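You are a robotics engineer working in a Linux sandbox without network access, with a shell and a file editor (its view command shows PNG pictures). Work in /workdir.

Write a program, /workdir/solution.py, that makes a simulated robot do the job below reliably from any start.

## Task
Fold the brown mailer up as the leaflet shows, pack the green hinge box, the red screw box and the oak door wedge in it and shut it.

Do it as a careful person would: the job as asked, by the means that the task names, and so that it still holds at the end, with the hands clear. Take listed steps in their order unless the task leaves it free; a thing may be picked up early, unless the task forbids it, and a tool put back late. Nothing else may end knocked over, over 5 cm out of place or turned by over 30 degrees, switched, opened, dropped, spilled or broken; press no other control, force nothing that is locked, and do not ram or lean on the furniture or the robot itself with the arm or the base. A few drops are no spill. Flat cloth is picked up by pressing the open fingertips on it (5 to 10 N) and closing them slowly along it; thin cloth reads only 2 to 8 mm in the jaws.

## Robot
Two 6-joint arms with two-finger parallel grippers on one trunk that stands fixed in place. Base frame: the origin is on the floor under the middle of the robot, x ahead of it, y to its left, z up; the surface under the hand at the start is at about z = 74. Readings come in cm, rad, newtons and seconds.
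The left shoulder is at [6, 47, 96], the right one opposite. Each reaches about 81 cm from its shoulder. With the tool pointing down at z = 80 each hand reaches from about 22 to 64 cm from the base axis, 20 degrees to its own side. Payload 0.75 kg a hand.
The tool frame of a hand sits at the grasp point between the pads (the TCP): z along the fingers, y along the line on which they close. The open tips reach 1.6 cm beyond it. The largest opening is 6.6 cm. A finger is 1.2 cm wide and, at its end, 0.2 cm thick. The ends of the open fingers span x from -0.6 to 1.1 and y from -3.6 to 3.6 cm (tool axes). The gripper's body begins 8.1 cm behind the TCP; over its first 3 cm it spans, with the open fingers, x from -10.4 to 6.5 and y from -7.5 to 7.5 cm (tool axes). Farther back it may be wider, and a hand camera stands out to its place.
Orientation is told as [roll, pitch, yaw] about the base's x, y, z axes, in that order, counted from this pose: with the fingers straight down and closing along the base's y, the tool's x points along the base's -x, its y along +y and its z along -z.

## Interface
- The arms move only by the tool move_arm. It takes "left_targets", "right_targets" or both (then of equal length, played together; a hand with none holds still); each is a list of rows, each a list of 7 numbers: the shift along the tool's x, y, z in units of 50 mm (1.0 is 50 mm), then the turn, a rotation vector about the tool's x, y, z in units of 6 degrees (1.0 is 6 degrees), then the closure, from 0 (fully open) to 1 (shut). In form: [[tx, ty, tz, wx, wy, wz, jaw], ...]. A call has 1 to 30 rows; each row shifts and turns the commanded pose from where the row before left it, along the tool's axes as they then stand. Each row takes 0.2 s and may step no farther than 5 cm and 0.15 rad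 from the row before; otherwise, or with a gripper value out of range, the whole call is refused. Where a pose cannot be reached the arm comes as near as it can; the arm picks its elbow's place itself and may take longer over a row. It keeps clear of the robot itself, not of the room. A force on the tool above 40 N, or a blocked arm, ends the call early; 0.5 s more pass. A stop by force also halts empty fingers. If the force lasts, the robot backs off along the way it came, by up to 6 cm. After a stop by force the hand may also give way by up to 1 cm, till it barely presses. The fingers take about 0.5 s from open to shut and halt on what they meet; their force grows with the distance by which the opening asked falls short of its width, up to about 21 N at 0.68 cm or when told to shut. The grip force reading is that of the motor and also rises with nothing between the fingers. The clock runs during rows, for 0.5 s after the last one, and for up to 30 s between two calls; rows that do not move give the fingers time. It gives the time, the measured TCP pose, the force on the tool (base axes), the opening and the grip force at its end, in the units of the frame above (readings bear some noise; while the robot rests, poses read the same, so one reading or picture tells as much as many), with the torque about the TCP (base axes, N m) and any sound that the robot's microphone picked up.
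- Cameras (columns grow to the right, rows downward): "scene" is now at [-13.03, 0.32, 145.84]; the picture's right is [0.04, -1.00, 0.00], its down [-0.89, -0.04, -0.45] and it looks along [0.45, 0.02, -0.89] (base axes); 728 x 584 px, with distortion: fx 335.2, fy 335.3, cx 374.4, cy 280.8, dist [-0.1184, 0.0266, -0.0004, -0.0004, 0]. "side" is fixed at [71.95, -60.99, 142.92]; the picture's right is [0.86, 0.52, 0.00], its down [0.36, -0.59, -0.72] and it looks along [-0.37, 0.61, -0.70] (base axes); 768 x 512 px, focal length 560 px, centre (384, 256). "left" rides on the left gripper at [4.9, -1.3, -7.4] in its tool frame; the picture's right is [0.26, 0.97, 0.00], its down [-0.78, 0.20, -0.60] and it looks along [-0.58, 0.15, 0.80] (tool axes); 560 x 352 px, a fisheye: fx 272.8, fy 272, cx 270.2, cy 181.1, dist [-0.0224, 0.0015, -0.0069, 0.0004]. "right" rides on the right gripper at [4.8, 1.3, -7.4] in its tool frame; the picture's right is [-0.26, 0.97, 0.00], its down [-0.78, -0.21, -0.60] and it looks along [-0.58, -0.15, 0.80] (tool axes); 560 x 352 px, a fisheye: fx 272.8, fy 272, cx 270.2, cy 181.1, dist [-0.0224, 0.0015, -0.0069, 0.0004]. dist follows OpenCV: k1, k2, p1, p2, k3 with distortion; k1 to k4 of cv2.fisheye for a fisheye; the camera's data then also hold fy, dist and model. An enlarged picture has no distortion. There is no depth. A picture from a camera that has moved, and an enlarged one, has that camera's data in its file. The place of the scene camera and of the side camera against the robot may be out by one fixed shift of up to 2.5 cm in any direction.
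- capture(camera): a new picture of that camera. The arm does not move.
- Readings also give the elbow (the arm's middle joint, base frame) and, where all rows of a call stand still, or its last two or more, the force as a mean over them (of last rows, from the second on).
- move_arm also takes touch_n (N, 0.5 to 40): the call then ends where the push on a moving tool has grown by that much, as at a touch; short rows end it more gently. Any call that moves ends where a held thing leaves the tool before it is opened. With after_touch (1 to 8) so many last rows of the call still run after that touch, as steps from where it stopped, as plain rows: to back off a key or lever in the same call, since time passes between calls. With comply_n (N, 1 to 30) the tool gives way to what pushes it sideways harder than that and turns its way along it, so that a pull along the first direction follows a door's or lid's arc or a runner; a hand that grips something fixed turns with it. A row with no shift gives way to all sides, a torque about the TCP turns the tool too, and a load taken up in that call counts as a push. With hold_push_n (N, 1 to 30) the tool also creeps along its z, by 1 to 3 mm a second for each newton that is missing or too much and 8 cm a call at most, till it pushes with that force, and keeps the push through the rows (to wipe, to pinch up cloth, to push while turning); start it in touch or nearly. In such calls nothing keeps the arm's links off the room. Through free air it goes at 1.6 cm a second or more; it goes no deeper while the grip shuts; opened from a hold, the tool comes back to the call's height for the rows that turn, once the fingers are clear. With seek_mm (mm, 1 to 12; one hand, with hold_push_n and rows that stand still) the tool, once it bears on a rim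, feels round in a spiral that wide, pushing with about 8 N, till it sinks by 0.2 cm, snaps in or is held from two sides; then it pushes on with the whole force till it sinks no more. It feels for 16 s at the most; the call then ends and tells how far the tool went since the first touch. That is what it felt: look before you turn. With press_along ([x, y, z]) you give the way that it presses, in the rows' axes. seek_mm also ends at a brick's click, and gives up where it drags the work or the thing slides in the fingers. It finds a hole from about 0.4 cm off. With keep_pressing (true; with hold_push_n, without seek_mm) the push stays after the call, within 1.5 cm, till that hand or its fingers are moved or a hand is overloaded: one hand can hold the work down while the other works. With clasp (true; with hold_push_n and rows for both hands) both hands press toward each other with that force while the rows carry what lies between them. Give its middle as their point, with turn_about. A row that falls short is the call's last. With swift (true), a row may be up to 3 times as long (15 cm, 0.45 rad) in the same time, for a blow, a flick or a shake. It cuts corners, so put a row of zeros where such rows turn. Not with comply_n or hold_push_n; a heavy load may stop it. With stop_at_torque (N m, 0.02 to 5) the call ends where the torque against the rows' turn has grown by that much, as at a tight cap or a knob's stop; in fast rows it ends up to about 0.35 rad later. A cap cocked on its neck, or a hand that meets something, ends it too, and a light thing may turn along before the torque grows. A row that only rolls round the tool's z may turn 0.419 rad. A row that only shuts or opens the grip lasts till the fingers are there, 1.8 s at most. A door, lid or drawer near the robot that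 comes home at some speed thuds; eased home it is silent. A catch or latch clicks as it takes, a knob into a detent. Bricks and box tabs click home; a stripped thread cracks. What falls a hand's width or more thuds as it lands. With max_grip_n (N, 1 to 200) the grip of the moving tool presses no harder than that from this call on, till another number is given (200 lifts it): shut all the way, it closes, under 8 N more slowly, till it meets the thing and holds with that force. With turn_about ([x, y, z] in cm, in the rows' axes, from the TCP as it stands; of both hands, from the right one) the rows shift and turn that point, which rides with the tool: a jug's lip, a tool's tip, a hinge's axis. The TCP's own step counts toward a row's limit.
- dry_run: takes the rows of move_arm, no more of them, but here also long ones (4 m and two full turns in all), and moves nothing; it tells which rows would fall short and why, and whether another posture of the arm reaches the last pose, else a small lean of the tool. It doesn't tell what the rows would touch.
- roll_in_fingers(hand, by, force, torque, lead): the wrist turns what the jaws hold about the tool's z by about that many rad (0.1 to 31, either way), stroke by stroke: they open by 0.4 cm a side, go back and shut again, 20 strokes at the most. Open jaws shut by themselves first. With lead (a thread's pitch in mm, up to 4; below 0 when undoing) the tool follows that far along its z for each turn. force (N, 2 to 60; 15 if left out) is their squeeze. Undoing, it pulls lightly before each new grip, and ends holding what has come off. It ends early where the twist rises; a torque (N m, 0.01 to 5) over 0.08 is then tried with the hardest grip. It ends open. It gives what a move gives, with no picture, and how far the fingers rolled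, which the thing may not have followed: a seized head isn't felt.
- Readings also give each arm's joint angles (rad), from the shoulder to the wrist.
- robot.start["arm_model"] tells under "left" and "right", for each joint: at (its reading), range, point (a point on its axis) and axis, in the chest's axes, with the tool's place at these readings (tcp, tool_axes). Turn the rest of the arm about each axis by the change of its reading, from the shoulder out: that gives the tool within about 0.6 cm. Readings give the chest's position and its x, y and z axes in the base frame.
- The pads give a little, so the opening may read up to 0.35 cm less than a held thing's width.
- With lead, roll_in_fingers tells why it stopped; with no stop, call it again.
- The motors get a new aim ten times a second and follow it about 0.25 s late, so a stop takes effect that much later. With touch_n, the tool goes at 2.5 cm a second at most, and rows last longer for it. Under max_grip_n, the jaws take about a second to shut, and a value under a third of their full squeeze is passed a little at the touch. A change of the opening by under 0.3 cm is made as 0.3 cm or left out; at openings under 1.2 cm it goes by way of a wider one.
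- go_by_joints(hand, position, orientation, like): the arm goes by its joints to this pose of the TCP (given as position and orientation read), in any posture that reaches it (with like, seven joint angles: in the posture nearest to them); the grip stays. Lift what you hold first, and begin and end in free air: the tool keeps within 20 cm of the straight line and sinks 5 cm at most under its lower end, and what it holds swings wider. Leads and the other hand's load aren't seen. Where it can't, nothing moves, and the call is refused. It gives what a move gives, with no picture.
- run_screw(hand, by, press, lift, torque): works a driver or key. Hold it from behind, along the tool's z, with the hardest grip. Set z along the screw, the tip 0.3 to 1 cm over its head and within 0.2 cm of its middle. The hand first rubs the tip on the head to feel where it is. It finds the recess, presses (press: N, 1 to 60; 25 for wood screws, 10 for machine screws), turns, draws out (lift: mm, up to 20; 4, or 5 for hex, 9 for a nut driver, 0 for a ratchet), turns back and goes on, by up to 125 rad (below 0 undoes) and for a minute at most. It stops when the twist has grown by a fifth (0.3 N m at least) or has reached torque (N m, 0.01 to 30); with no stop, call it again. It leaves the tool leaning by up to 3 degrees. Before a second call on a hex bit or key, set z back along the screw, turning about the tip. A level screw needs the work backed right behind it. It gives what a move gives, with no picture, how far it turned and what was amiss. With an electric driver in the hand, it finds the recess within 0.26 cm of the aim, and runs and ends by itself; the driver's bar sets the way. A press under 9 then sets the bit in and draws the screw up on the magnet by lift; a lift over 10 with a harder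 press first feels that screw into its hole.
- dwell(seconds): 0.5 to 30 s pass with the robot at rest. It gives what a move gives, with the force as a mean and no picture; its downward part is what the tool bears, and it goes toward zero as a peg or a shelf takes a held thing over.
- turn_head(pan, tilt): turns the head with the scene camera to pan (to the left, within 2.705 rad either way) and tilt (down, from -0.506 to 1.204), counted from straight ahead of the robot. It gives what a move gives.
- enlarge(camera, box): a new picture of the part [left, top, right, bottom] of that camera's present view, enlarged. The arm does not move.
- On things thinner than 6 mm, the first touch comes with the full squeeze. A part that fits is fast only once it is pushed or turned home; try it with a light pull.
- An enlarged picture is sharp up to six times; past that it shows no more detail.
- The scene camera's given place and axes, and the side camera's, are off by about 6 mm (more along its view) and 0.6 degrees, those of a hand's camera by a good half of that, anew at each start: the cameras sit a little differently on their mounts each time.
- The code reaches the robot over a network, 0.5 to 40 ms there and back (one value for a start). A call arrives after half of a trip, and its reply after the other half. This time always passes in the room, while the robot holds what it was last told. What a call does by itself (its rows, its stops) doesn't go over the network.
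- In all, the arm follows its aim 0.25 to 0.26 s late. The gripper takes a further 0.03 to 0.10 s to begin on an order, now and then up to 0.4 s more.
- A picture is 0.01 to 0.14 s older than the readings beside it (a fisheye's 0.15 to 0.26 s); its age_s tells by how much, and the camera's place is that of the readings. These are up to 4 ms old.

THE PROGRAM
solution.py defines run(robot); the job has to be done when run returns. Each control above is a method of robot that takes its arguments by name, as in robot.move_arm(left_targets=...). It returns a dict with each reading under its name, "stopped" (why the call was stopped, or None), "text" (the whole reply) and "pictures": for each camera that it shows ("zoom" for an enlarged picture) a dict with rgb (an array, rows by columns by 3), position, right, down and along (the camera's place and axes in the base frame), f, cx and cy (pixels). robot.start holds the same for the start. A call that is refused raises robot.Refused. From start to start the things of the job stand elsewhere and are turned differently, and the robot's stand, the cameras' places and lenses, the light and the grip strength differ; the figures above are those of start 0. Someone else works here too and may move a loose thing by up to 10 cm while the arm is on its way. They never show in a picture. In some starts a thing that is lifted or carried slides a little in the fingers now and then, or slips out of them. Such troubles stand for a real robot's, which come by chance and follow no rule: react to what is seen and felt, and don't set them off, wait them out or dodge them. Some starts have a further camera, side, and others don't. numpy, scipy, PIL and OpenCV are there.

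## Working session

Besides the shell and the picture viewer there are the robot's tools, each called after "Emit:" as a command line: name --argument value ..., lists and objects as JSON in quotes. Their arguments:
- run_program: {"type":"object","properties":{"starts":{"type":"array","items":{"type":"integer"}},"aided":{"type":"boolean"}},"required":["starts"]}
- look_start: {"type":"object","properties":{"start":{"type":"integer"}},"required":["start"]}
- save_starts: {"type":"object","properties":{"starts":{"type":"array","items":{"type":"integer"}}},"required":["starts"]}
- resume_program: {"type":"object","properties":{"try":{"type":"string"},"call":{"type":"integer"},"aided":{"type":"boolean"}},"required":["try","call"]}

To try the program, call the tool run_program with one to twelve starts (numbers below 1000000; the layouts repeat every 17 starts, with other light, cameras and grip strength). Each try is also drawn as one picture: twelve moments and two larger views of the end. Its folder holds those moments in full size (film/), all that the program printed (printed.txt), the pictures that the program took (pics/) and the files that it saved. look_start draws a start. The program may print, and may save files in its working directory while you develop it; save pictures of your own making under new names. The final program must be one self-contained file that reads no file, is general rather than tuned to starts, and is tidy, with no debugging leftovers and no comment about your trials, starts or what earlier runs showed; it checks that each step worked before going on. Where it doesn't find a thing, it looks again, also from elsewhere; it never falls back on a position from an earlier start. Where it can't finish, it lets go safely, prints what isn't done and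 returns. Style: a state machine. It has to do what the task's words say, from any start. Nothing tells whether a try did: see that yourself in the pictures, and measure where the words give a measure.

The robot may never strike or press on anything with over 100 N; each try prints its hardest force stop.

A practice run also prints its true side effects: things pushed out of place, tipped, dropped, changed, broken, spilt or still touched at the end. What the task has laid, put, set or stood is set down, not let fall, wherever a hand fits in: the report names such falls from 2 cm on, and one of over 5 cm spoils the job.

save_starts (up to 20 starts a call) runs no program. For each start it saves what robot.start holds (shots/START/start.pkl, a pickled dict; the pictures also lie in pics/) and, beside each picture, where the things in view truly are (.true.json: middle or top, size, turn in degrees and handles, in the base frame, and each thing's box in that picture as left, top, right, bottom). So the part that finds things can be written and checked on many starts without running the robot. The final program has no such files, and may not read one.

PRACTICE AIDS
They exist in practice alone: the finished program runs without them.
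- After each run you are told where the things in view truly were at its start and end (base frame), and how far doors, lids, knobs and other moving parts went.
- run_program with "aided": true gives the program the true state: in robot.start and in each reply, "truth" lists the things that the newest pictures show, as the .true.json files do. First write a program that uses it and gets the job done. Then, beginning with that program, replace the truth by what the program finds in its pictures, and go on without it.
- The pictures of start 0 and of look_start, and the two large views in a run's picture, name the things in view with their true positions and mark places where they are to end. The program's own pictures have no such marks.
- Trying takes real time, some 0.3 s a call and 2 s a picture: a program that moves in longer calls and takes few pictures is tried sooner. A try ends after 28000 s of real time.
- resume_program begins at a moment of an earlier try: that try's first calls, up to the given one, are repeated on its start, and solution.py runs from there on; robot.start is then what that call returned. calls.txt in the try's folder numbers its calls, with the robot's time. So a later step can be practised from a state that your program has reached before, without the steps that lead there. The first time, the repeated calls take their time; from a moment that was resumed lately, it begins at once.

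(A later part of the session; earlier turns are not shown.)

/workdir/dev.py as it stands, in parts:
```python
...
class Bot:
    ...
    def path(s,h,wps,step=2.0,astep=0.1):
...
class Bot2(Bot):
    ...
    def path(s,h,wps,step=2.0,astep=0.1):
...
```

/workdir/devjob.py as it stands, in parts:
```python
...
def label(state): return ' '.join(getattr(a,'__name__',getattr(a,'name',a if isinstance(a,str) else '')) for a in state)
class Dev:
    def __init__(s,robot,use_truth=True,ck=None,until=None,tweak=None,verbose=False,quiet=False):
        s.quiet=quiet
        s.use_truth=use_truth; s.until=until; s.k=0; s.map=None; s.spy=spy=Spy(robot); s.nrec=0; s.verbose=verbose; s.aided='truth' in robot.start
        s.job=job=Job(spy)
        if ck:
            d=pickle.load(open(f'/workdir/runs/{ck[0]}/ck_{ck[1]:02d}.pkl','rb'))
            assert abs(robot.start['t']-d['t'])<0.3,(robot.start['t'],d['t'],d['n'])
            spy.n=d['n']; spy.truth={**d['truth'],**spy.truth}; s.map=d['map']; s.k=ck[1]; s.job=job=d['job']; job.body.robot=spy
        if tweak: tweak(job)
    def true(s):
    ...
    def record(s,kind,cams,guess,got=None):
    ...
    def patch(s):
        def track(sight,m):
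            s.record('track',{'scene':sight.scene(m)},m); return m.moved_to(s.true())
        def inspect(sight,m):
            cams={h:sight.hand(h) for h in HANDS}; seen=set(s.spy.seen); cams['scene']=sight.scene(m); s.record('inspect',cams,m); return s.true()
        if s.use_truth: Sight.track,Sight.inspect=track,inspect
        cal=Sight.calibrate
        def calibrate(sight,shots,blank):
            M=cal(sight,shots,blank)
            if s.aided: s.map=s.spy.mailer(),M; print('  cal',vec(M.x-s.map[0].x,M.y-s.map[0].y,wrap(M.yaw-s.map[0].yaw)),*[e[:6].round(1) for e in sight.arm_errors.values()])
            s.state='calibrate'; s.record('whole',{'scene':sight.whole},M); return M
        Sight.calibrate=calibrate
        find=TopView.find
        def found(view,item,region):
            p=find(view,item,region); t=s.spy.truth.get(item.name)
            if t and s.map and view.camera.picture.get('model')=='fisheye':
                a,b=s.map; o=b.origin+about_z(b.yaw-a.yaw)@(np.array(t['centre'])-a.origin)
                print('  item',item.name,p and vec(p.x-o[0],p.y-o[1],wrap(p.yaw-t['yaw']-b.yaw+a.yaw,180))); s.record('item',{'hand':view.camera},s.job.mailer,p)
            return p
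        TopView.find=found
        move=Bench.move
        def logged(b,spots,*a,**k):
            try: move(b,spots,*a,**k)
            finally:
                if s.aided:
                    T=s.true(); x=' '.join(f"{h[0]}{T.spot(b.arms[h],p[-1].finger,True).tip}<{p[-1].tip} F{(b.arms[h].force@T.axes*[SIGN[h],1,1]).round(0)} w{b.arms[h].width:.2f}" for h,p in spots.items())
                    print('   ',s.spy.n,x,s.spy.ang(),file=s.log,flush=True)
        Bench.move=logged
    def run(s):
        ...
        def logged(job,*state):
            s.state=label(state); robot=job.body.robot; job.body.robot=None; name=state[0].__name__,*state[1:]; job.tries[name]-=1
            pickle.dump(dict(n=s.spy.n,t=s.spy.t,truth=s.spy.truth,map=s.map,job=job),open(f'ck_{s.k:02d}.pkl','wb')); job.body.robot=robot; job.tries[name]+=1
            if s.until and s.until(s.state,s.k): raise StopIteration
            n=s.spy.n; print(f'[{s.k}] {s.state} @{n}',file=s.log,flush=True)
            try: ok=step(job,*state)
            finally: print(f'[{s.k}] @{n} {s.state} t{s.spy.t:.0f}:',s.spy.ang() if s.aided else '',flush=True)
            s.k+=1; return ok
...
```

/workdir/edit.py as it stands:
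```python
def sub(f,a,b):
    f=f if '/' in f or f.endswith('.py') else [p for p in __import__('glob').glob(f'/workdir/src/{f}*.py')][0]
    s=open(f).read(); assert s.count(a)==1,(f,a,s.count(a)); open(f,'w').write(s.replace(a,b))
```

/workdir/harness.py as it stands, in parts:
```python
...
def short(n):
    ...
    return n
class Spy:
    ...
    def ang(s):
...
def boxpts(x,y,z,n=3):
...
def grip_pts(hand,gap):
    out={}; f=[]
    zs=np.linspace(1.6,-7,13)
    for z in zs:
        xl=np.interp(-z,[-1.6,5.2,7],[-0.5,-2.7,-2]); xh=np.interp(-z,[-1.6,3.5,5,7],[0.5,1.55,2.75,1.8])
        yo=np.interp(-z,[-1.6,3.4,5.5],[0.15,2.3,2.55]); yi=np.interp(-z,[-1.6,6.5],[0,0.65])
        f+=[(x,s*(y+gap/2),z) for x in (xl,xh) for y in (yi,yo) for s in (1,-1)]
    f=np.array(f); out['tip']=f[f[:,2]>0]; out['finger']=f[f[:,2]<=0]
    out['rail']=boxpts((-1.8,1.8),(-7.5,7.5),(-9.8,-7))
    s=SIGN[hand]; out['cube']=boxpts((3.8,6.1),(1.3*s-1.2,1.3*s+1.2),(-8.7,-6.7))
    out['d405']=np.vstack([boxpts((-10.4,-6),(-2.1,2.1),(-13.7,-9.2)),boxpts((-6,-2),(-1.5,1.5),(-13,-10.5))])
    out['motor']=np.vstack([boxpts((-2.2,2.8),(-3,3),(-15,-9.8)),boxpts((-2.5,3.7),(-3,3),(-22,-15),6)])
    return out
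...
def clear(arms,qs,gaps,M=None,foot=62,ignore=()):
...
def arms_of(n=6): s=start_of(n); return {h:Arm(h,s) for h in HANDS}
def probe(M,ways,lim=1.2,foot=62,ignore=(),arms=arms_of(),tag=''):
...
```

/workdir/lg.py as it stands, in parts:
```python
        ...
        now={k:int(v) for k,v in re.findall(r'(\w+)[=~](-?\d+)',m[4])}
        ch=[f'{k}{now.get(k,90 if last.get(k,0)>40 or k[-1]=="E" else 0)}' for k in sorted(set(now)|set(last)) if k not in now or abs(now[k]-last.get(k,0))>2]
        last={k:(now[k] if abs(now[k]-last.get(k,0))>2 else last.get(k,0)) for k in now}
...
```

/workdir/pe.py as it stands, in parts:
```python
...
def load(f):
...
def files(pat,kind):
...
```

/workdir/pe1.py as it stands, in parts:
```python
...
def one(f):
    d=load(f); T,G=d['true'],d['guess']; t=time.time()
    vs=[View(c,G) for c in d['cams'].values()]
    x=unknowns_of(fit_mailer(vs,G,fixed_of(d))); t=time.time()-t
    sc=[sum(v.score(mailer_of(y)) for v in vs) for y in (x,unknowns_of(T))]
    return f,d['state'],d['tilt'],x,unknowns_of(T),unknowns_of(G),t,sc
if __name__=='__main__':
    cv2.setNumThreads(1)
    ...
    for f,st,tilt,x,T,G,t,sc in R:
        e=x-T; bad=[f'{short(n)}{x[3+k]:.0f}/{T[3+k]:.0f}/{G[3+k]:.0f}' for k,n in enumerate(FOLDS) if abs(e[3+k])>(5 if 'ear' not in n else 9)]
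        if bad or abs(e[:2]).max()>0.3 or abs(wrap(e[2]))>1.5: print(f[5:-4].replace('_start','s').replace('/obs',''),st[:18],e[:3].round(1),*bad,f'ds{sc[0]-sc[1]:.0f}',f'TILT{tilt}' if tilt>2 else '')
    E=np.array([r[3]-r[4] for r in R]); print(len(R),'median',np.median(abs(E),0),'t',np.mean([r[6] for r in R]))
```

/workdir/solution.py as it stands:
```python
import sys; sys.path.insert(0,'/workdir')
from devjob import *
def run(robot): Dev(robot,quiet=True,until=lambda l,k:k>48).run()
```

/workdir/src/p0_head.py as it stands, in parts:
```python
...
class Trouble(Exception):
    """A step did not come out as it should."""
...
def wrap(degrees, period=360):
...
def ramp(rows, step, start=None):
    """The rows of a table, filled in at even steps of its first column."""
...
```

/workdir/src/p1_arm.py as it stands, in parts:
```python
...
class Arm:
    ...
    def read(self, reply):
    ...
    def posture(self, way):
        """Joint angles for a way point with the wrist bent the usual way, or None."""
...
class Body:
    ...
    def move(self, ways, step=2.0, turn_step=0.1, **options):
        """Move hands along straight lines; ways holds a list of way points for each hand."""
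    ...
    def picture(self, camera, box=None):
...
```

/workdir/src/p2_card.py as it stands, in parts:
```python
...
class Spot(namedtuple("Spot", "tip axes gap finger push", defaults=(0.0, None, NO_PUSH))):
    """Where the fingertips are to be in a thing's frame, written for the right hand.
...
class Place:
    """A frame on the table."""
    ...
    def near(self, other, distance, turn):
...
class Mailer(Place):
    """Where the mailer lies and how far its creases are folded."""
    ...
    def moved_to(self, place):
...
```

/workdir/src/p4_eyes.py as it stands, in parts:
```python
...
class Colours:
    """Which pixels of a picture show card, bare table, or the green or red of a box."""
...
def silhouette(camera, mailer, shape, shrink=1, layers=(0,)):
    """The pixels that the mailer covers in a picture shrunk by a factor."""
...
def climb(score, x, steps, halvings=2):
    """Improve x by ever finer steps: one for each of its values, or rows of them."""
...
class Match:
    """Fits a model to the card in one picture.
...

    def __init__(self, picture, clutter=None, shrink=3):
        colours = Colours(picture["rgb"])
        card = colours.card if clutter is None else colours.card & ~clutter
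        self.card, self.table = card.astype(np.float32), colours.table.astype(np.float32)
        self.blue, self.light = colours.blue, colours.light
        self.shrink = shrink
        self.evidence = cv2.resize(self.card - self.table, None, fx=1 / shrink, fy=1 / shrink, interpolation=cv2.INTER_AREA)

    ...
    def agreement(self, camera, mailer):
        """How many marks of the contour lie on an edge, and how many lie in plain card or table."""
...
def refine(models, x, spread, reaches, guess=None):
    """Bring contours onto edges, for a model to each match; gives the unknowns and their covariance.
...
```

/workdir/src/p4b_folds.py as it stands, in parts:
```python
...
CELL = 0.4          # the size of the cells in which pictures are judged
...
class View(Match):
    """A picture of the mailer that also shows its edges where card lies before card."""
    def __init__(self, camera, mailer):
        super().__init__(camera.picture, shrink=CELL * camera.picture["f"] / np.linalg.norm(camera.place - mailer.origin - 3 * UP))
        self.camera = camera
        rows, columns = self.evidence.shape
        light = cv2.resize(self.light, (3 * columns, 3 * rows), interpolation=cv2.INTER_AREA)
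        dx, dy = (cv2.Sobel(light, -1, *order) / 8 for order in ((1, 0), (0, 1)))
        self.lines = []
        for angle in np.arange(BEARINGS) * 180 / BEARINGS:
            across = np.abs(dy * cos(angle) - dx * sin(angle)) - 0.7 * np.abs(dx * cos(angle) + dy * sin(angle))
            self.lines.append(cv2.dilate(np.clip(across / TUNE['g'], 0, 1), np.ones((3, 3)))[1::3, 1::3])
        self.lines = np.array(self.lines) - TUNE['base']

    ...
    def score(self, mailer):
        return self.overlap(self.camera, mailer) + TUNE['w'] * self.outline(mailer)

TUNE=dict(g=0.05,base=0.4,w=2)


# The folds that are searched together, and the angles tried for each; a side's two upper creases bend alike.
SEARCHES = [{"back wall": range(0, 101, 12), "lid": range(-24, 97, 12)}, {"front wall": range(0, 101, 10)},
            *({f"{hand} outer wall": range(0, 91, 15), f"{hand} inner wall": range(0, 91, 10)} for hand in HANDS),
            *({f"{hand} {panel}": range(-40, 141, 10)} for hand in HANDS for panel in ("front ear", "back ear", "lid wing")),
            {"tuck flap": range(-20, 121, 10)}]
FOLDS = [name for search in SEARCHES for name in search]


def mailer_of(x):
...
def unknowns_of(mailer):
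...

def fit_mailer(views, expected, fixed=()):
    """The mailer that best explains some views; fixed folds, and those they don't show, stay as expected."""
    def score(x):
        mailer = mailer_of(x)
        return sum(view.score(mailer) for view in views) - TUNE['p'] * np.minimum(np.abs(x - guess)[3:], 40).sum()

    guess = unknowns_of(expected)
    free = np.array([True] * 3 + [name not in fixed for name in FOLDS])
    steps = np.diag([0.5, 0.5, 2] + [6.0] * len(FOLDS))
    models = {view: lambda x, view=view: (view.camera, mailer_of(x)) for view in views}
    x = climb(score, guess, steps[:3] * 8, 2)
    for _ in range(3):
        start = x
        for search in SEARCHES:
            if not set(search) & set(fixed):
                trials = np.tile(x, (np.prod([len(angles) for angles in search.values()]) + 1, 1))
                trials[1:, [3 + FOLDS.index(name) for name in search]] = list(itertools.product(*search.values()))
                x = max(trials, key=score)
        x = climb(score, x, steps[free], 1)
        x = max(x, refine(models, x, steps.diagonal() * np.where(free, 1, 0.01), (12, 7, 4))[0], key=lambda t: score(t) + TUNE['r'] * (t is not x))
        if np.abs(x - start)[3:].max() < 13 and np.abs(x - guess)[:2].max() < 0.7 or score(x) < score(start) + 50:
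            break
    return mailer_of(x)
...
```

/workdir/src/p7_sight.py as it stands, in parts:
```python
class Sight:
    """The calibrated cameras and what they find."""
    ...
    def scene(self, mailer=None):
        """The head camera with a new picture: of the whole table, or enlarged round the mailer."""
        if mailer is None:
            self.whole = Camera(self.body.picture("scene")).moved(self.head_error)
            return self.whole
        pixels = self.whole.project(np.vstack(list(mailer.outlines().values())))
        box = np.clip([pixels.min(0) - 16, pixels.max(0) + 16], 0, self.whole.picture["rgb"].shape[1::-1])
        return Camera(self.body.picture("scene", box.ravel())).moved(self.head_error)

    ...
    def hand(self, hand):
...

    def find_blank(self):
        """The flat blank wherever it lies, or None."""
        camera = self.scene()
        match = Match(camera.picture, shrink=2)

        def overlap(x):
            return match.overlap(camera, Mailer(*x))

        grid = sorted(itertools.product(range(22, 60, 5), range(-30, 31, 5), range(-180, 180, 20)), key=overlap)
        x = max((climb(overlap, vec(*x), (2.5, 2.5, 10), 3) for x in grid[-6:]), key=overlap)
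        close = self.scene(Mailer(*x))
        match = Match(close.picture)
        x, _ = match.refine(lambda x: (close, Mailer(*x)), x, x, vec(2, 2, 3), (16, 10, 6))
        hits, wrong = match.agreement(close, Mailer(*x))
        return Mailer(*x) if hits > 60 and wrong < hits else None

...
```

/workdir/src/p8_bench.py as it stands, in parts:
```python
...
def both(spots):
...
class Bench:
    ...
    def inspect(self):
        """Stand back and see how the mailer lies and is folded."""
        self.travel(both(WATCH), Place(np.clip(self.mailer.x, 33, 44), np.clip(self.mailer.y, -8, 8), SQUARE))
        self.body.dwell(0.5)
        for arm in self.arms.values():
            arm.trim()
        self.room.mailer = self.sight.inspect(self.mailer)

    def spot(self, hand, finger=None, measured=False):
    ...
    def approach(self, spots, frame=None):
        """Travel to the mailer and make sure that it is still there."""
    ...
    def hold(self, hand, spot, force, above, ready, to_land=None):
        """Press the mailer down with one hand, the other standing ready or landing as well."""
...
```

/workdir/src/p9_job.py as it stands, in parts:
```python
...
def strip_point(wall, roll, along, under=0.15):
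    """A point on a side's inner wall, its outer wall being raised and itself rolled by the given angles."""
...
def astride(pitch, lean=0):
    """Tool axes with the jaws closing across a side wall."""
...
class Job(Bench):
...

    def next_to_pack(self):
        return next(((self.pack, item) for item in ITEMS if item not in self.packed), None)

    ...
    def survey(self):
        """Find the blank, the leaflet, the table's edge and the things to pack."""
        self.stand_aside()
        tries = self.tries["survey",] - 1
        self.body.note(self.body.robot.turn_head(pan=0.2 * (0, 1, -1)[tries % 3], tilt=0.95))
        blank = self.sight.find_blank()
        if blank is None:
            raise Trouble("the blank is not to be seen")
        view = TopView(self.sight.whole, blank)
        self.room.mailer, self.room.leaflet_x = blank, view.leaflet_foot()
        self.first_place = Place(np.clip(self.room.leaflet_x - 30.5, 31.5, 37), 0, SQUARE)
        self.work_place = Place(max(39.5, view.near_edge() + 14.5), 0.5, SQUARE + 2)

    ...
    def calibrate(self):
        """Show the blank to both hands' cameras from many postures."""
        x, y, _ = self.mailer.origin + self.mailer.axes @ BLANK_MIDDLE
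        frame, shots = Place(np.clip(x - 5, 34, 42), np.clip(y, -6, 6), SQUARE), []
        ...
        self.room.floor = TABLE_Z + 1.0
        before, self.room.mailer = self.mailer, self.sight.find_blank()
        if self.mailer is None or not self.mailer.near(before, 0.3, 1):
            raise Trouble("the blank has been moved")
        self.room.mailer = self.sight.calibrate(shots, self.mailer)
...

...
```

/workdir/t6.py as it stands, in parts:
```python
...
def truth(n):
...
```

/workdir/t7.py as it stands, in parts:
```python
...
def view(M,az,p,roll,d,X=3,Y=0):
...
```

```bash
cd /workdir; export OMP_NUM_THREADS=1; python3 - <<'E'
from edit import sub
sub('pe1.py',"    return f,d['state']","    ag=np.sum([v.agreement(v.camera,mailer_of(x)) for v in vs],0); sc.append(ag[1]/ag.sum())\n    return f,d['state']")
sub('pe1.py',"if bad or abs","if sc[2]>0.12 or bad or abs")
sub('pe1.py',"f'ds{sc[0]-sc[1]:.0f}'","f'ds{sc[0]-sc[1]:.0f} w{sc[2]:.2f}'")
sub('pe1.py',"(5 if 'ear' not in n else 9)","(20 if n=='tuck flap' and T[3+k]<5 else 5 if 'ear' not in n else 9)")
E
time python3 pe1.py 073_start13 073_start15 072_start6 071_start6 069_start6 065_start3
```

```text
073s13_20_051 raise_side left [ 0.1 -0.  -0.1] ds66 w0.13 
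073s13_22_057 raise_side right [ 0.1  0.1 -0. ] ds35 w0.12 
073s13_24_062 roll_sides [0.1 0.  0.3] lI72/90/90 ds-0 w0.05 
073s13_26_067 square_walls [0.1 0.  0.2] lFE100/90/90 ds23 w0.08 
073s13_27_069 roll_sides [0.1 0.1 0.1] lI75/90/90 ds-18 w0.07 
073s13_28_071 press_ridge right [0.  0.1 0.2] lI84/90/90 ds-4 w0.06 
073s15_01_002 calibrate [ 0.  -0.   0.2] rBE20/0/0 ds40 w0.05 
073s15_02_004 set_aside green hi [ 0.  -0.   0.2] rBE20/0/0 ds20 w0.04 
073s15_03_006 set_aside oak door [-0.  -0.   0.2] rBE23/0/0 ds0 w0.03 
073s15_17_042 fold_ear left fron [ 0.  -0.1 -0.1] lFE103/90/88 ds17 w0.06 
073s15_20_051 raise_side left [-0.  -0.1  0.3] ds-88 w0.14 
073s15_24_062 roll_sides [ 0.1 -0.1 -0. ] lid-16/-10/-10 lI81/87/90 ds156 w0.06 
073s15_25_065 square_walls [-0.1 -0.1 -0.1] lFE78/88/90 ds-36 w0.07 
073s15_36_091 fold_wings [-0.  -0.2  0.1] lid46/29/38 lW83/88/87 ds1484 w0.01 
073s15_40_103 press_lid [-0.  -0.1 -0.1] TK81/88/88 ds-49 w0.03 
072s6_22_002 roll_sides [ 0.1 -0.1  0.1] rI67/90/90 ds0 w0.04 
072s6_29_020 crease_tuck_flap [-0.1 -0.1 -0.3] lW96/88/88 ds105 w0.01 
072s6_30_023 tuck_in [-0.  -0.  -0.2] rW82/89/88 ds9 w0.00 
071s6_22_002 roll_sides [-0.  -0.1 -0.3] rI70/89/90 ds433 w0.04 
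071s6_23_004 press_ridge left [ 0.  -0.1 -0.1] rI68/89/89 ds-11 w0.03 
069s6_12_006 fold_ear right fro [-0.  -0.1 -0.3] lW10/16/16 ds14 w0.03 
069s6_23_036 roll_sides [ 0.  -0.1 -0.2] B82/88/88 ds1695 w0.10 
069s6_24_038 roll_sides [ 0.1 -0.  -0. ] B82/88/88 ds1805 w0.07 
065s3_06_013 lift_wing [0.  0.  0.2] lW11/18/20 ds19 w0.03 
065s3_07_016 raise_lid [ 0.  -0.   0.1] ds14 w0.13 
065s3_08_018 slide_blank  [0.1 0.  0. ] TK20/-0/-0 ds6 w0.07 
065s3_10_024 lift_front_wall [0.1 0.  0.1] lid-21/-14/-14 ds-38 w0.07 
065s3_12_030 fold_ear right fro [ 0.   0.  -0.1] lW11/16/16 ds-21 w0.07 
065s3_19_051 raise_side left [0.  0.1 0.3] ds42 w0.18 
065s3_20_054 curl_side right [ 0.   0.  -0.1] lFE79/91/91 ds-33 w0.19 
065s3_21_057 raise_side right [ 0.   0.  -0.4] ds-28 w0.15 
065s3_22_060 straighten_back_wa [ 0.  -0.  -0.2] lFE81/91/91 ds44 w0.17 
065s3_23_062 roll_sides [ -3.6   5.7 -14.6] B83/51/81 lid-9/3/5 F15/87/89 lO22/72/38 lI-2/57/7 rI2/53/7 rW9/0/0 ds2863 w0.74 TILT38
065s3_24_064 straighten_back_wa [ -0.3  -2.6 -39.4] B84/90/51 lO60/72/72 lI-9/53/57 rO57/90/53 rI50/14/53 lW15/-135/15 rW95/-0/0 ds3047 w0.84 TILT51
065s3_25_065 roll_sides [ -6.4   0.5 -28.6] F56/87/87 rO70/90/90 rI1/16/14 lW-26/-131/-135 rW5/-0/-0 ds2208 w0.62 TILT47
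132 median [0.03 0.05 0.14 0.7  1.14 0.26 0.34 0.6  0.39 0.51 0.72 0.59 1.44 0.74 0.87 0.79 2.53] t 4.094411710898082
real	4m58.930s
user	8m29.434s
sys	0m1.637s
```

```bash
cd /workdir; export OMP_NUM_THREADS=1; cat > pe2.py <<'E'
from pe import *
from multiprocessing import Pool
def one(f):
    d=load(f); T,G=d['true'],d['guess']; t=time.time()
    v=View(d['cams']['scene'],G); g=unknowns_of(G); out=[]
    steps=np.diag([0.5,0.5,2]+[6.0]*len(FOLDS))
    x0=climb(lambda x:v.score(mailer_of(x)),g,steps[:3]*8,4); out.append(x0)
    for sp in (0.01,0.15,0.5):
        x=refine({v:lambda x:(v.camera,mailer_of(x))},x0,steps.diagonal()*np.r_[1,1,1,[sp]*len(FOLDS)],(12,7,4))[0]; out.append(x)
    h,w=v.agreement(v.camera,mailer_of(out[2]))
    return f,d['state'],d['tilt'],np.array(out)[:,:3]-unknowns_of(T)[:3],g[:3]-unknowns_of(T)[:3],time.time()-t,h,w
if __name__=='__main__':
    cv2.setNumThreads(1)
    fs=[f for p in sys.argv[1:] for f in files(p,'track')]
    R=[r for r in Pool(2).map(one,fs) if r[2]<5]
    for r in R: r[3][:,2]=wrap(r[3][:,2]); r[4][2]=wrap(r[4][2])
    for f,st,tilt,e,g,t,h,w in R:
        if abs(e[2,:2]).max()>0.25 or abs(e[2,2])>1.3 or w>0.5*h: print(f[5:-4].replace('_start','s').replace('/obs',''),st[:18],*e.round(1),'g',g.round(1),h,w)
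    E=abs(np.array([r[3] for r in R])); print(len(R),'median',np.median(E,0),'p95',np.percentile(E,95,axis=0),'t',np.mean([r[5] for r in R]))
E
time python3 pe2.py '073_*' 072_start6
```

```text
072s6_29_019 crease_tuck_flap [ 0.5 -0.1 -0.4] [-0.1 -0.1 -0.4] [-0.1 -0.1 -0.4] [-0.1 -0.1 -0.4] g [ 0.  -0.1 -0.4] 151 93
248 median [[0.05 0.   0.11]
 [0.04 0.04 0.17]
 [0.04 0.04 0.17]
 [0.04 0.05 0.17]] p95 [[0.25 0.25 1.08]
 [0.12 0.13 0.48]
 [0.1  0.13 0.52]
 [0.11 0.13 0.5 ]] t 0.455817537923013
real	1m1.464s
user	1m53.458s
sys	0m2.082s
```

```bash
cd /workdir; export OMP_NUM_THREADS=1; cat > t24.py <<'E'
from harness import *
def at(_, wall, roll, along, pitch, lean, play, inward, downward, Y=0):
    tip = strip_point(wall, roll, along)+vec(0,Y,0)
    gap = np.clip((FLOOR_X + CARD / 2 + play - tip[0]) / sin(pitch), 0, WIDE) if wall > 85 else WIDE
    return Spot(tip, astride(pitch, lean), gap, UPPER, vec(-inward, 0, -downward))
T=[(0, 34, 15, 3, 35, 0, 3, 0, 0), (4, 60, 22, 3, 35, 0, 3, 1.5, -0.5),
   (8, 86, 40, 3, 35, 0, 1.5, 2.5, 1.5), (11, 88, 70, 2.8, 50, 0, 0.4, 2, 4),
   (14, 88, 95, 2.7, 70, -3, 0, 0, 6), (17, 88, 115, 2.9, 81, -18, 0, 0, 6),
   (20, 88, 135, 3.4, 84, -24, -0.1, 0, 5), (23, 89, 157, 4.1, 88, -25, -0.2, 0, 2),
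   (26, 90, 180, 3.9, 90, -25, -0.55, 0, -2)]
def show(T,Y=0,x=41,lid=-6):
    folds={'back wall':88,'front wall':88,'lid':lid,'left lid wing':17}|{f'{h} {e} ear':90 for h in HANDS for e in ('front','back')}
    M=Mailer(x,0.5,-90,folds)
    for r in ramp(T,2): s=at(*r,Y=Y); probe(M,{h:M.way(s,h) for h in HANDS},lim=1.0,ignore=('ear','wall'),tag=f'{r[0]:.0f} p{r[4]:.0f} l{r[5]:.0f}')
if __name__=='__main__': show(T)
E
python3 t24.py; grep -A12 'roll_sides' runs/073_start1/moves.txt | head -9 | cut -c1-330
```

```text
0 p35 l0 l[ 0.27  0.63  2.03  1.48  0.92 -0.98] r[ 0.29  0.64  2.02  1.5   0.91 -0.97] 
2 p35 l0 l[ 0.31  0.59  2.02  1.48  0.9  -0.91] r[ 0.34  0.6   2.01  1.49  0.89 -0.9 ] 
4 p35 l0 l[ 0.37  0.57  2.    1.48  0.88 -0.85] r[ 0.39  0.58  1.98  1.5   0.86 -0.83] 
6 p35 l0 l[ 0.43  0.57  1.96  1.5   0.84 -0.79] r[ 0.45  0.58  1.94  1.51  0.83 -0.78] 
8 p35 l0 l[ 0.5   0.59  1.9   1.52  0.8  -0.74] r[ 0.52  0.6   1.88  1.52  0.79 -0.72] 
10 p45 l0 l[ 0.57  0.56  1.83  1.24  0.68 -0.42] r[ 0.59  0.57  1.8   1.23  0.67 -0.39] 
12 p57 l-1 l[0.65 0.55 1.73 0.81 0.63 0.04] r[0.67 0.57 1.7  0.8  0.63 0.07] 
14 p70 l-3 l[0.74 0.58 1.61 0.34 0.71 0.52] r[0.76 0.6  1.57 0.33 0.72 0.54] l.d405/lW=1.0
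16 p77 l-13 l[ 0.84  0.57  1.64 -0.04  0.62  0.9 ] r[ 0.86  0.59  1.6  -0.05  0.64  0.92] l.d405/TK=0.7 r.d405/TK=0.7
18 p82 l-20 l[ 0.91  0.58  1.65 -0.34  0.61  1.18] r[ 0.92  0.6   1.61 -0.33  0.63  1.19] 
20 p84 l-24 l[ 0.95  0.6   1.67 -0.51  0.6   1.35] r[ 0.96  0.62  1.63 -0.5   0.62  1.35] 
22 p87 l-25 l[ 0.96  0.64  1.65 -0.55  0.63  1.39] r[ 0.97  0.66  1.61 -0.54  0.65  1.38] 
24 p89 l-25 l[ 0.97  0.66  1.64 -0.58  0.66  1.4 ] r[ 0.98  0.68  1.59 -0.57  0.68  1.4 ] 
26 p90 l-25 l[ 0.97  0.66  1.63 -0.59  0.68  1.4 ] r[ 0.98  0.68  1.59 -0.58  0.7   1.39] 
[25] roll_sides @465
    469 l[7.66 0.03 3.92]<[8.75 0.   2.56] F[ 4. -7. 10.] w2.14 r[7.28 0.31 4.15]<[8.75 0.   2.56] F[10. -6. 12.] w2.18 B~88 F=86 lI=114 lT=43 lW~32 lid~-8 rI=112 rT=44 |[41.4, 0.6, 74.1] -90 t0
    470 l[ 8.73 -0.02  3.94]<[9.24 0.   2.6 ] F[-5. -1.  8.] w2.07 r[8.38 0.22 4.1 ]<[9.24 0.   2.6 ] F[-1.  1.  9.] w2.14 B~88 F=86 lI=115 lT=44 lW~32 lid~-8 rI=114 rT=43 |[41.4, 0.6, 74.1] -90 t0
    471 l[ 8.85 -0.05  3.87]<[9.24 0.   2.6 ] F[-2. -1. 12.] w1.87 r[8.49 0.29 4.1 ]<[9.24 0.   2.6 ] F[ 0. -1. 16.] w1.94 B~88 F=86 lI=116 lT=45 lW~32 lid~-8 rI=115 rT=44 |[41.4, 0.6, 74.1] -90 t0
    472 l[ 8.96 -0.04  3.7 ]<[9.24 0.   1.7 ] F[ 4. -7. 33.] w1.63 r[8.75 0.33 3.81]<[9.24 0.   1.7 ] F[ 9. -7. 33.] w1.43 B~88 F=86 lI=116 lT=50 lW~32 lid~-8 rI=118 rT=50 |[41.4, 0.6, 74.1] -90 t0
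    473 l[ 8.68 -0.11  3.41]<[9.24 0.   1.7 ] F[ 3. -4.  6.] w2.18 r[ 8.4  -0.22  2.48]<[9.24 0.   1.7 ] F[ 3. -3. -0.] w2.24 B~88 F=86 lI=119 lT=40 lW~32 lid~-8 rI=116 rT=47 |[41.4, 0.6, 74.2] -91 t0
    474 l[10.91  0.92 11.68]<[10.61  0.   11.94] F[-3.  4. -2.] w4.25 r[10.65  0.82 11.47]<[10.61  0.   11.94] F[-4.  4. -2.] w4.28 B~88 F~86 lBE=85 lI=69 lO=51 lT=29 lW=32 lid~-8 rBE=85 rFE=86 rI=68 rO=51 rT=29 |[39.8, 0.9, 74.1] -90 t0
[26] square_walls @479
    482 r[ 0.12 -0.64  1.04]<[ 0.   -1.    1.39] F[-1.  1.  2.] w3.98 B=79 F=86 lBE=85 lFE=88 lI~69 lO=51 lT=29 lW=32 lid~-12 rBE=85 rFE=86 rI=68 rO=51 rT~29 |[39.8, 0.9, 74.1] -90 t0
```

```bash
cd /workdir; export OMP_NUM_THREADS=1; python3 - <<'E'
from edit import sub
sub('harness.py',"out['d405']=np.vstack([boxpts((-10.4,-6),(-2.1,2.1),(-13.7,-9.2)),boxpts((-6,-2),(-1.5,1.5),(-13,-10.5))])","out['d405']=np.vstack([boxpts((-10.4,-6),(-2.1,2.1),(-13.7,-9.2),6),boxpts((-6,-2),(-1.5,1.5),(-13,-10.5),5)])")
E
cat > t25.py <<'E'
from t24 import *
def sched(le):
    return [r[:5]+(l,)+r[6:] for r,l in zip(T,le)]
import itertools
A=arms_of()
def worst(T,Y,x,lid):
    out=[]
    for r in ramp(T,2):
        c=9; who=''
        for w in (0,30):
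            folds={'back wall':88,'front wall':88,'lid':lid,'left lid wing':w}
            M=Mailer(x,0.5,-90,folds); s=at(*r,Y=Y); q={h:A[h].posture(M.way(s,h)) for h in HANDS}
            if any(v is None for v in q.values()): c=-9; break
            res=clear(A,q,{h:s.gap for h in HANDS},M,ignore=('ear','outer','inner','top'))
            k=min(res,key=res.get)
            if res[k]<c: c=res[k]; who=k[0][2:4]+'/'+k[1]
        out.append(f'{c:.1f}{who if c<1.5 else ""}({q["left"][4] if c>-9 else 0:.2f})')
    print(Y,x,lid,' '.join(out))
for le in ([0,0,0,0,-3,-18,-24,-25,-25],[0,-5,-12,-20,-25,-25,-25,-25,-25],[-15,-20,-25,-28,-30,-30,-30,-30,-30]):
    print(le)
    for Y,x,lid in ((0,38,-6),(-1.2,38,-6),(0,38,-20)): worst(sched(le),Y,x,lid)
E
python3 t25.py
```

```text
[0, 0, 0, 0, -3, -18, -24, -25, -25]
0 38 -6 2.4(0.90) 4.1(0.88) 2.9(0.86) 2.1(0.82) 1.4fi/lW(0.78) 1.7(0.64) 1.1d4/rW(0.57) 1.0d4/lW(0.65) 0.7d4/TK(0.58) 1.4d4/TK(0.59) 2.2(0.58) 1.5(0.62) 1.0fi/F(0.65) 0.9fi/F(0.67)
-1.2 38 -6 2.4(0.90) 4.1(0.88) 4.0(0.85) 3.2(0.81) 2.6(0.77) 1.8(0.62) 1.1d4/rW(0.55) 1.1d4/lW(0.63) 1.3d4/TK(0.57) 2.6(0.58) 2.0(0.58) 1.2fi/F(0.62) 0.5fi/F(0.64) 0.4fi/F(0.66)
0 38 -20 2.4(0.90) 4.1(0.88) 4.1(0.86) 3.4(0.82) 2.9(0.78) 2.0(0.64) 1.1d4/lW(0.57) 1.0d4/lW(0.65) 2.2(0.58) 2.9(0.59) 2.3(0.58) 1.7(0.62) 1.0fi/F(0.65) 0.9fi/F(0.67)
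[0, -5, -12, -20, -25, -25, -25, -25, -25]
0 38 -6 2.4(0.90) 4.1(0.86) 3.1(0.80) 2.7(0.73) 2.8(0.65) 3.7(0.37) -9.0(0.00) 3.5(0.28) 3.0(0.45) 2.7(0.55) 2.3(0.58) 1.6(0.62) 1.0fi/F(0.65) 0.9fi/F(0.67)
-1.2 38 -6 2.4(0.90) 4.1(0.85) 4.2(0.80) 3.9(0.73) 4.0(0.65) 3.9(0.37) -9.0(0.00) 3.0(0.28) 2.8(0.45) 2.4(0.55) 1.9(0.58) 1.1fi/F(0.62) 0.5fi/F(0.64) 0.4fi/F(0.66)
0 38 -20 2.4(0.90) 4.1(0.86) 4.3(0.80) 4.0(0.73) 4.2(0.65) 4.3(0.37) -9.0(0.00) 3.9(0.28) 3.7(0.45) 2.8(0.55) 2.3(0.58) 1.7(0.62) 1.0fi/F(0.65) 0.9fi/F(0.67)
[-15, -20, -25, -28, -30, -30, -30, -30, -30]
0 38 -6 2.0(0.84) 3.6(0.79) 3.8(0.74) 3.5(0.69) 4.1(0.64) 4.5(0.38) 3.9(0.15) 3.6(0.30) 3.3(0.45) 2.6(0.54) 2.1(0.57) 1.1fi/F(0.61) 0.4fi/F(0.63) 0.3fi/F(0.65)
-1.2 38 -6 2.0(0.85) 3.6(0.80) 4.7(0.75) 4.6(0.70) 4.3(0.65) 3.6(0.39) 3.0(0.17) 2.7(0.31) 2.4(0.45) 2.1(0.54) 1.5(0.57) 0.7fi/F(0.61) -0.0fi/F(0.64) -0.1fi/F(0.65)
0 38 -20 2.0(0.84) 3.6(0.79) 4.7(0.74) 4.7(0.69) 5.1(0.64) 4.5(0.38) 3.9(0.15) 3.6(0.30) 3.3(0.45) 2.6(0.54) 2.1(0.57) 1.1fi/F(0.61) 0.4fi/F(0.63) 0.3fi/F(0.65)
```

```bash
cd /workdir; export OMP_NUM_THREADS=1; cat > t26.py <<'E'
from t24 import *
A=arms_of()
folds={'back wall':88,'front wall':88,'lid':-6}
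for x in (39,41):
  for r in ramp(T,2)[4:]:
    out=[]
    for Y in (0,-0.8):
      for l in (-5,-10,-15,-20,-25):
        c=9
        for w in (0,25):
            M=Mailer(x,0.5,-90,folds|{'left lid wing':w}); s=at(*r[:5],l,*r[6:],Y=Y); h='left'; q=A[h].posture(M.way(s,h))
            if q is None: c=-9; break
            c=min(c,min(clear(A,{h:q},{h:s.gap},M,ignore=('ear','outer','inner','top')).values()))
        out.append(f'{c:.1f}({q[4] if c>-9 else 0:.2f})')
      out.append('|')
    print(x,f'{r[0]:2.0f} p{r[4]:.0f}',*out)
E
python3 t26.py
```

```text
39  8 p35 2.4(0.72) 3.0(0.66) 3.6(0.63) 4.1(0.62) 4.6(0.63) | 3.2(0.72) 3.8(0.66) 4.4(0.63) 4.7(0.62) 4.6(0.64) |
39 10 p45 2.4(0.55) 2.8(0.46) 3.4(0.39) 4.0(0.35) 4.6(0.36) | 2.4(0.54) 3.0(0.46) 3.6(0.39) 4.2(0.35) 4.0(0.36) |
39 12 p57 1.4(0.49) 1.9(0.36) 2.5(0.24) 3.2(0.11) -9.0(0.00) | 1.5(0.48) 2.1(0.35) 2.7(0.22) 3.4(0.10) -9.0(0.00) |
39 14 p70 1.2(0.62) 1.7(0.51) 2.3(0.41) 2.9(0.33) 3.7(0.28) | 1.3(0.61) 1.9(0.50) 2.5(0.40) 3.2(0.32) 3.3(0.28) |
39 16 p77 0.3(0.74) 0.6(0.65) 0.9(0.56) 1.8(0.50) 3.0(0.45) | 0.4(0.73) 0.6(0.64) 1.4(0.55) 2.5(0.49) 3.0(0.45) |
39 18 p82 -0.1(0.82) -0.1(0.73) 0.2(0.66) 1.4(0.59) 2.7(0.55) | -0.1(0.81) -0.1(0.72) 1.0(0.65) 2.2(0.59) 2.7(0.55) |
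39 20 p84 -0.1(0.85) -0.1(0.76) 0.0(0.68) 1.3(0.62) 2.5(0.58) | -0.1(0.83) -0.1(0.75) 0.8(0.67) 1.9(0.62) 2.2(0.58) |
39 22 p87 -0.1(0.88) -0.1(0.79) -0.1(0.72) 0.7(0.66) 1.7(0.62) | -0.1(0.86) -0.1(0.78) 0.1(0.71) 1.1(0.66) 1.3(0.62) |
39 24 p89 -0.1(0.90) -0.1(0.82) -0.1(0.75) 0.2(0.69) 1.0(0.65) | -0.1(0.89) -0.1(0.81) -0.1(0.74) 0.7(0.68) 0.8(0.65) |
39 26 p90 -0.1(0.92) -0.1(0.84) -0.1(0.76) 0.2(0.71) 0.9(0.67) | -0.1(0.91) -0.1(0.83) -0.0(0.76) 0.6(0.70) 0.6(0.67) |
41  8 p35 2.4(0.73) 3.0(0.67) 3.6(0.62) 4.1(0.60) 4.6(0.61) | 3.2(0.72) 3.8(0.67) 4.4(0.63) 4.7(0.61) 4.6(0.61) |
41 10 p45 2.4(0.58) 2.8(0.48) 3.4(0.40) 4.0(0.35) 4.6(0.34) | 2.4(0.57) 3.0(0.47) 3.6(0.40) 4.2(0.35) 4.0(0.35) |
41 12 p57 1.4(0.53) 1.9(0.40) 2.5(0.27) 3.2(0.15) -9.0(0.00) | 1.5(0.51) 2.1(0.39) 2.7(0.26) 3.4(0.13) -9.0(0.00) |
41 14 p70 1.2(0.66) 1.7(0.55) 2.3(0.44) 2.9(0.35) 3.7(0.29) | 1.3(0.65) 1.9(0.53) 2.5(0.43) 3.2(0.34) 3.3(0.29) |
41 16 p77 0.3(0.78) 0.6(0.68) 0.9(0.59) 1.8(0.51) 3.0(0.46) | 0.4(0.77) 0.6(0.67) 1.4(0.58) 2.5(0.51) 3.0(0.46) |
41 18 p82 -0.1(0.86) -0.1(0.76) 0.2(0.68) 1.4(0.61) 2.7(0.56) | -0.1(0.84) -0.1(0.75) 1.0(0.67) 2.2(0.60) 2.7(0.55) |
41 20 p84 -0.1(0.88) -0.1(0.79) 0.0(0.71) 1.3(0.64) 2.5(0.59) | -0.1(0.87) -0.1(0.78) 0.8(0.70) 1.9(0.63) 2.2(0.58) |
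41 22 p87 -0.1(0.91) -0.1(0.82) -0.1(0.74) 0.7(0.68) 1.7(0.63) | -0.1(0.90) -0.1(0.81) 0.1(0.73) 1.1(0.67) 1.3(0.63) |
41 24 p89 -0.1(0.94) -0.1(0.85) -0.1(0.77) 0.2(0.70) 1.0(0.66) | -0.1(0.92) -0.1(0.83) -0.1(0.76) 0.7(0.70) 0.8(0.65) |
41 26 p90 -0.1(0.95) -0.1(0.86) -0.1(0.79) 0.2(0.72) 0.9(0.68) | -0.1(0.94) -0.1(0.85) -0.0(0.78) 0.6(0.72) 0.6(0.67) |
```

```bash
cd /workdir; export OMP_NUM_THREADS=1; python3 - <<'E'
from edit import sub
s=open('src/p4b_folds.py').read()
a=s.index('def fit_mailer')
s=s[:a]+'''def polish(views, x, looseness):
    """Unknowns brought onto the edges of the silhouette, the folds being more or less loose."""
    models = {view: lambda trial, view=view: (view.camera, mailer_of(trial)) for view in views}
    return refine(models, x, STEPS.diagonal() * np.r_[1, 1, 1, looseness], (12, 7, 4))[0]


def fit_place(view, mailer):
    """The mailer moved to where a view shows it."""
    x = climb(lambda trial: view.score(mailer_of(trial)), unknowns_of(mailer), STEPS[:3] * 8, 4)
    return mailer.moved_to(Place(*polish([view], x, np.full(len(FOLDS), 0.15))[:3]))


def fit_mailer(views, expected, fixed):
    """The mailer that best explains some views; fixed folds, and those they don't show, stay as expected."""
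    def score(trial):
        mailer = mailer_of(trial)
        return sum(view.score(mailer) for view in views) - 1.2 * np.minimum(np.abs(trial - guess)[3:], 40).sum()

    guess, free = unknowns_of(expected), ~np.isin(FOLDS, fixed)
    x = climb(score, guess, STEPS[:3] * 8)
    for _ in range(3):
        start = x
        for search in SEARCHES:
            names = [name for name in search if name not in fixed]
            angles = list(itertools.product(*(search[name] for name in names)))
            trials = np.tile(x, (len(angles), 1))
            trials[:, [3 + FOLDS.index(name) for name in names]] = angles
            x = max(x, *trials, key=score)
        x = climb(score, x, STEPS[np.r_[True, True, True, free]], 1)
        fine = polish(views, x, np.where(free, 1, 0.001))
        x = fine if score(fine) > score(x) - 300 else x
        as_expected = np.abs(x - start)[3:].max() < 13 and np.abs(x - guess)[:2].max() < 0.7
        if as_expected or score(x) < score(start) + 50:
            break
    return mailer_of(x)
'''
s=s.replace("TUNE['g']","0.05").replace("TUNE['base']","0.4").replace("TUNE['w']","2").replace("\nTUNE=dict(g=0.05,base=0.4,w=2)\n","")
s=s.replace('''FOLDS = [name for search in SEARCHES for name in search]
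''','''FOLDS = [name for search in SEARCHES for name in search]
STEPS = np.diag([0.5, 0.5, 2] + [6.0] * len(FOLDS))
''')
s=s.replace('''        super().__init__(camera.picture, shrink=CELL * camera.picture["f"] / np.linalg.norm(camera.place - mailer.origin - 3 * UP))
''','''        super().__init__(camera.picture, CELL * camera.picture["f"] / np.linalg.norm(camera.place - mailer.origin - 3 * UP))
''')
open('src/p4b_folds.py','w').write(s)
sub('p4_eyes','''    def __init__(self, picture, clutter=None, shrink=3):
        colours = Colours(picture["rgb"])
        card = colours.card if clutter is None else colours.card & ~clutter
        self.card, self.table = card.astype''','''    def __init__(self, picture, shrink=3):
        colours = Colours(picture["rgb"])
        self.card, self.table = colours.card.astype''')
s=open('src/p7_sight.py').read()
a=s.index('    def find_blank'); b=s.index('    def calibrate')
s=s[:a]+'''    def search(self, mailer):
        """Look all over the table for the mailer, folded as it is thought to be."""
        camera = self.scene()
        match = Match(camera.picture, shrink=2)

        def overlap(x):
            return match.overlap(camera, mailer.moved_to(Place(*x)))

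        grid = sorted(itertools.product(range(22, 60, 5), range(-30, 31, 5), range(-180, 180, 20)), key=overlap)
        x = max((climb(overlap, vec(*x), (2.5, 2.5, 10), 3) for x in grid[-6:]), key=overlap)
        found = mailer.moved_to(Place(*x))
        if overlap(x) < 0.55 * silhouette(camera, found, match.evidence.shape, match.shrink).sum():
            raise Trouble("the mailer is not to be seen")
        return self.track(found)

    def track(self, mailer):
        """The mailer's place as the head camera sees it."""
        return fit_place(View(self.scene(mailer), mailer), mailer)

    def inspect(self, mailer, fixed):
        """Its place and its folds as all three cameras see them."""
        views = [View(camera, mailer) for camera in (self.hand(LEFT), self.hand(RIGHT), self.scene(mailer))]
        seen = fit_mailer(views, mailer, fixed)
        hits, wrong = np.sum([view.agreement(view.camera, seen) for view in views], 0)
        if hits < 100 or wrong > 0.5 * hits:
            raise Trouble("the mailer does not look as it should")
        return seen

'''+s[b:]
s=s.replace("pixels.min(0) - 16, pixels.max(0) + 16","pixels.min(0) - 22, pixels.max(0) + 22")
open('src/p7_sight.py','w').write(s)
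sub('p8','''        self.room.mailer = self.sight.inspect(self.mailer)
''','''        self.room.mailer = self.sight.inspect(self.mailer, self.hidden_folds())
''')
sub('p9','''        blank = self.sight.find_blank()
        if blank is None:
            raise Trouble("the blank is not to be seen")
''','''        blank = self.sight.search(Mailer(0, 0, 0))
''')
sub('p9','''        before, self.room.mailer = self.mailer, self.sight.find_blank()
        if self.mailer is None or not self.mailer.near(before, 0.3, 1):
''','''        before, self.room.mailer = self.mailer, self.sight.search(self.mailer)
        if not self.mailer.near(before, 0.3, 1):
''')
sub('p9','''    def next_to_pack(self):''','''    def hidden_folds(self):
        """The folds that other panels hide or hold."""
        if self.packed:
            return [name for name in FOLDS if "lid" not in name and name not in ("back wall", "tuck flap")]
        return [f"{hand} {end} ear" for hand in HANDS for end in ENDS if self.mailer.folds[f"{hand} outer wall"] > 24]

    def next_to_pack(self):''')
# dev: own perception, truth only logged
s=open('devjob.py').read()
a=s.index('        def track(sight,m):'); b=s.index('        cal=Sight.calibrate')
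s=s[:a]+'''        track0,insp0=Sight.track,Sight.inspect; cams={}
        for name in('scene','hand'):
            def w(sight,*a,f=getattr(Sight,name),name=name):
                c=f(sight,*a); cams[a[0] if name=='hand' else name]=c; s.seen|=s.spy.seen; return c
            setattr(Sight,name,w)
        def cmp(got,folds):
            if not s.aided or s.map is None: return
            T=s.true(); e=vec(got.x-T.x,got.y-T.y,wrap(got.yaw-T.yaw)); a,b=unknowns_of(got),unknowns_of(T)
            bad=[f'{short(n)}{a[3+k]:.0f}/{b[3+k]:.0f}' for k,n in enumerate(FOLDS) if folds and n in s.seen and abs(a[3+k]-b[3+k])>(25 if n=='tuck flap' and b[3+k]<5 or 'inner' in n and b[3+k]>80 else 12 if 'ear' in n else 7)]
            if bad or abs(e[:2]).max()>0.35 or abs(e[2])>1.5: print('  SIGHT',e,*bad)
        def track(sight,m):
            cams.clear(); s.seen=set(); got=track0(sight,m); s.record('track',dict(cams),m,got); cmp(got,False); return got
        def inspect(sight,m,fixed):
            cams.clear(); s.seen=set(); got=None
            try: got=insp0(sight,m,fixed); cmp(got,True); return got
            finally: s.record('inspect',dict(cams),m,got)
        Sight.track,Sight.inspect=track,inspect
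'''+s[b:]
s=s.replace("s.quiet=quiet\n","s.quiet=quiet; s.seen=set()\n")
s=s.replace("s.spy.ang() if s.aided else '',flush=True)","believed(job.mailer,s),flush=True)")
s=s.replace("class Dev:",'''def believed(m,s):
    if m is None: return ''
    x=unknowns_of(m); t=s.spy.truth.get('brown mailer',{}).get('tilt',0)
    T=' '.join(f"{short(k)}={v['now']:.0f}" for k,v in s.spy.truth.items() if 'wall top' in k and v['now']>20)
    return ' '.join(f'{short(n)}={x[3+k]:.0f}' for k,n in enumerate(FOLDS))+f' {T} |[{m.x:.1f}, {m.y:.1f}, 0] {wrap(m.yaw):.0f} t{t}'
class Dev:''')
open('devjob.py','w').write(s)
s=open('lg.py').read()
s=s.replace("now.get(k,90 if last.get(k,0)>40 or k[-1]==\"E\" else 0)","now.get(k,0)").replace("abs(now[k]-last.get(k,0))>2","abs(now[k]-last.get(k,0))>(9 if k=='TK' else 3)")
open('lg.py','w').write(s)
E
cat > v/s074.py <<'E'
import sys; sys.path.insert(0,'/workdir')
from devjob import *
def roll_sides(self):
    def at(_, wall, roll, along, pitch, lean, play, inward, downward):
        tip = strip_point(wall, roll, along)
        gap = np.clip((FLOOR_X + CARD / 2 + play - tip[0]) / sin(pitch), 0, WIDE) if wall > 85 else WIDE
        return Spot(tip, astride(pitch, lean), gap, UPPER, vec(-inward, 0, -downward))
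    rows = ramp([(0, 34, 15, 3, 35, 0, 3, 0, 0), (4, 60, 22, 3, 35, 0, 3, 1.5, -0.5),
                 (8, 86, 40, 3, 35, 0, 1.5, 2.5, 1.5), (11, 88, 70, 2.8, 50, 0, 0.4, 2, 4),
                 (14, 88, 95, 2.7, 70, -3, 0, 0, 6), (17, 88, 115, 2.9, 81, -18, 0, 0, 6),
                 (20, 88, 135, 3.4, 84, -24, -0.1, 0, 5), (23, 89, 157, 4.1, 88, -25, -0.2, 0, 2),
                 (26, 90, 180, 3.9, 90, -25, -0.55, 0, -2)], 1)
    self.approach(both(Spot(vec(21, 0, 8), astride(35), 5, UPPER)))
    spy=self.body.robot
    for a,b in ((0,5),(5,9),(9,11),(11,13),(13,15),(15,17),(17,19),(19,22)):
        self.move(both([at(*row) for row in rows[a:b]]), 0.8, 0.06)
        self.body.picture('scene'); x=spy.ang()
        try: self.body.picture('side')
        except Exception as e: pass
        print(b-1,spy.n,x,'||',spy.ang())
    raise StopIteration
Job.roll_sides=roll_sides
def run(robot): Dev(robot,ck=('073_start1',25)).run()
E
cp v/s074.py solution.py; ls runs/073_start1/pics | head -8; python3 -c "import solution"
```

```text
000_left.json
000_left.png
000_right.json
000_right.png
000_scene.json
000_scene.png
000_side.json
000_side.png
```

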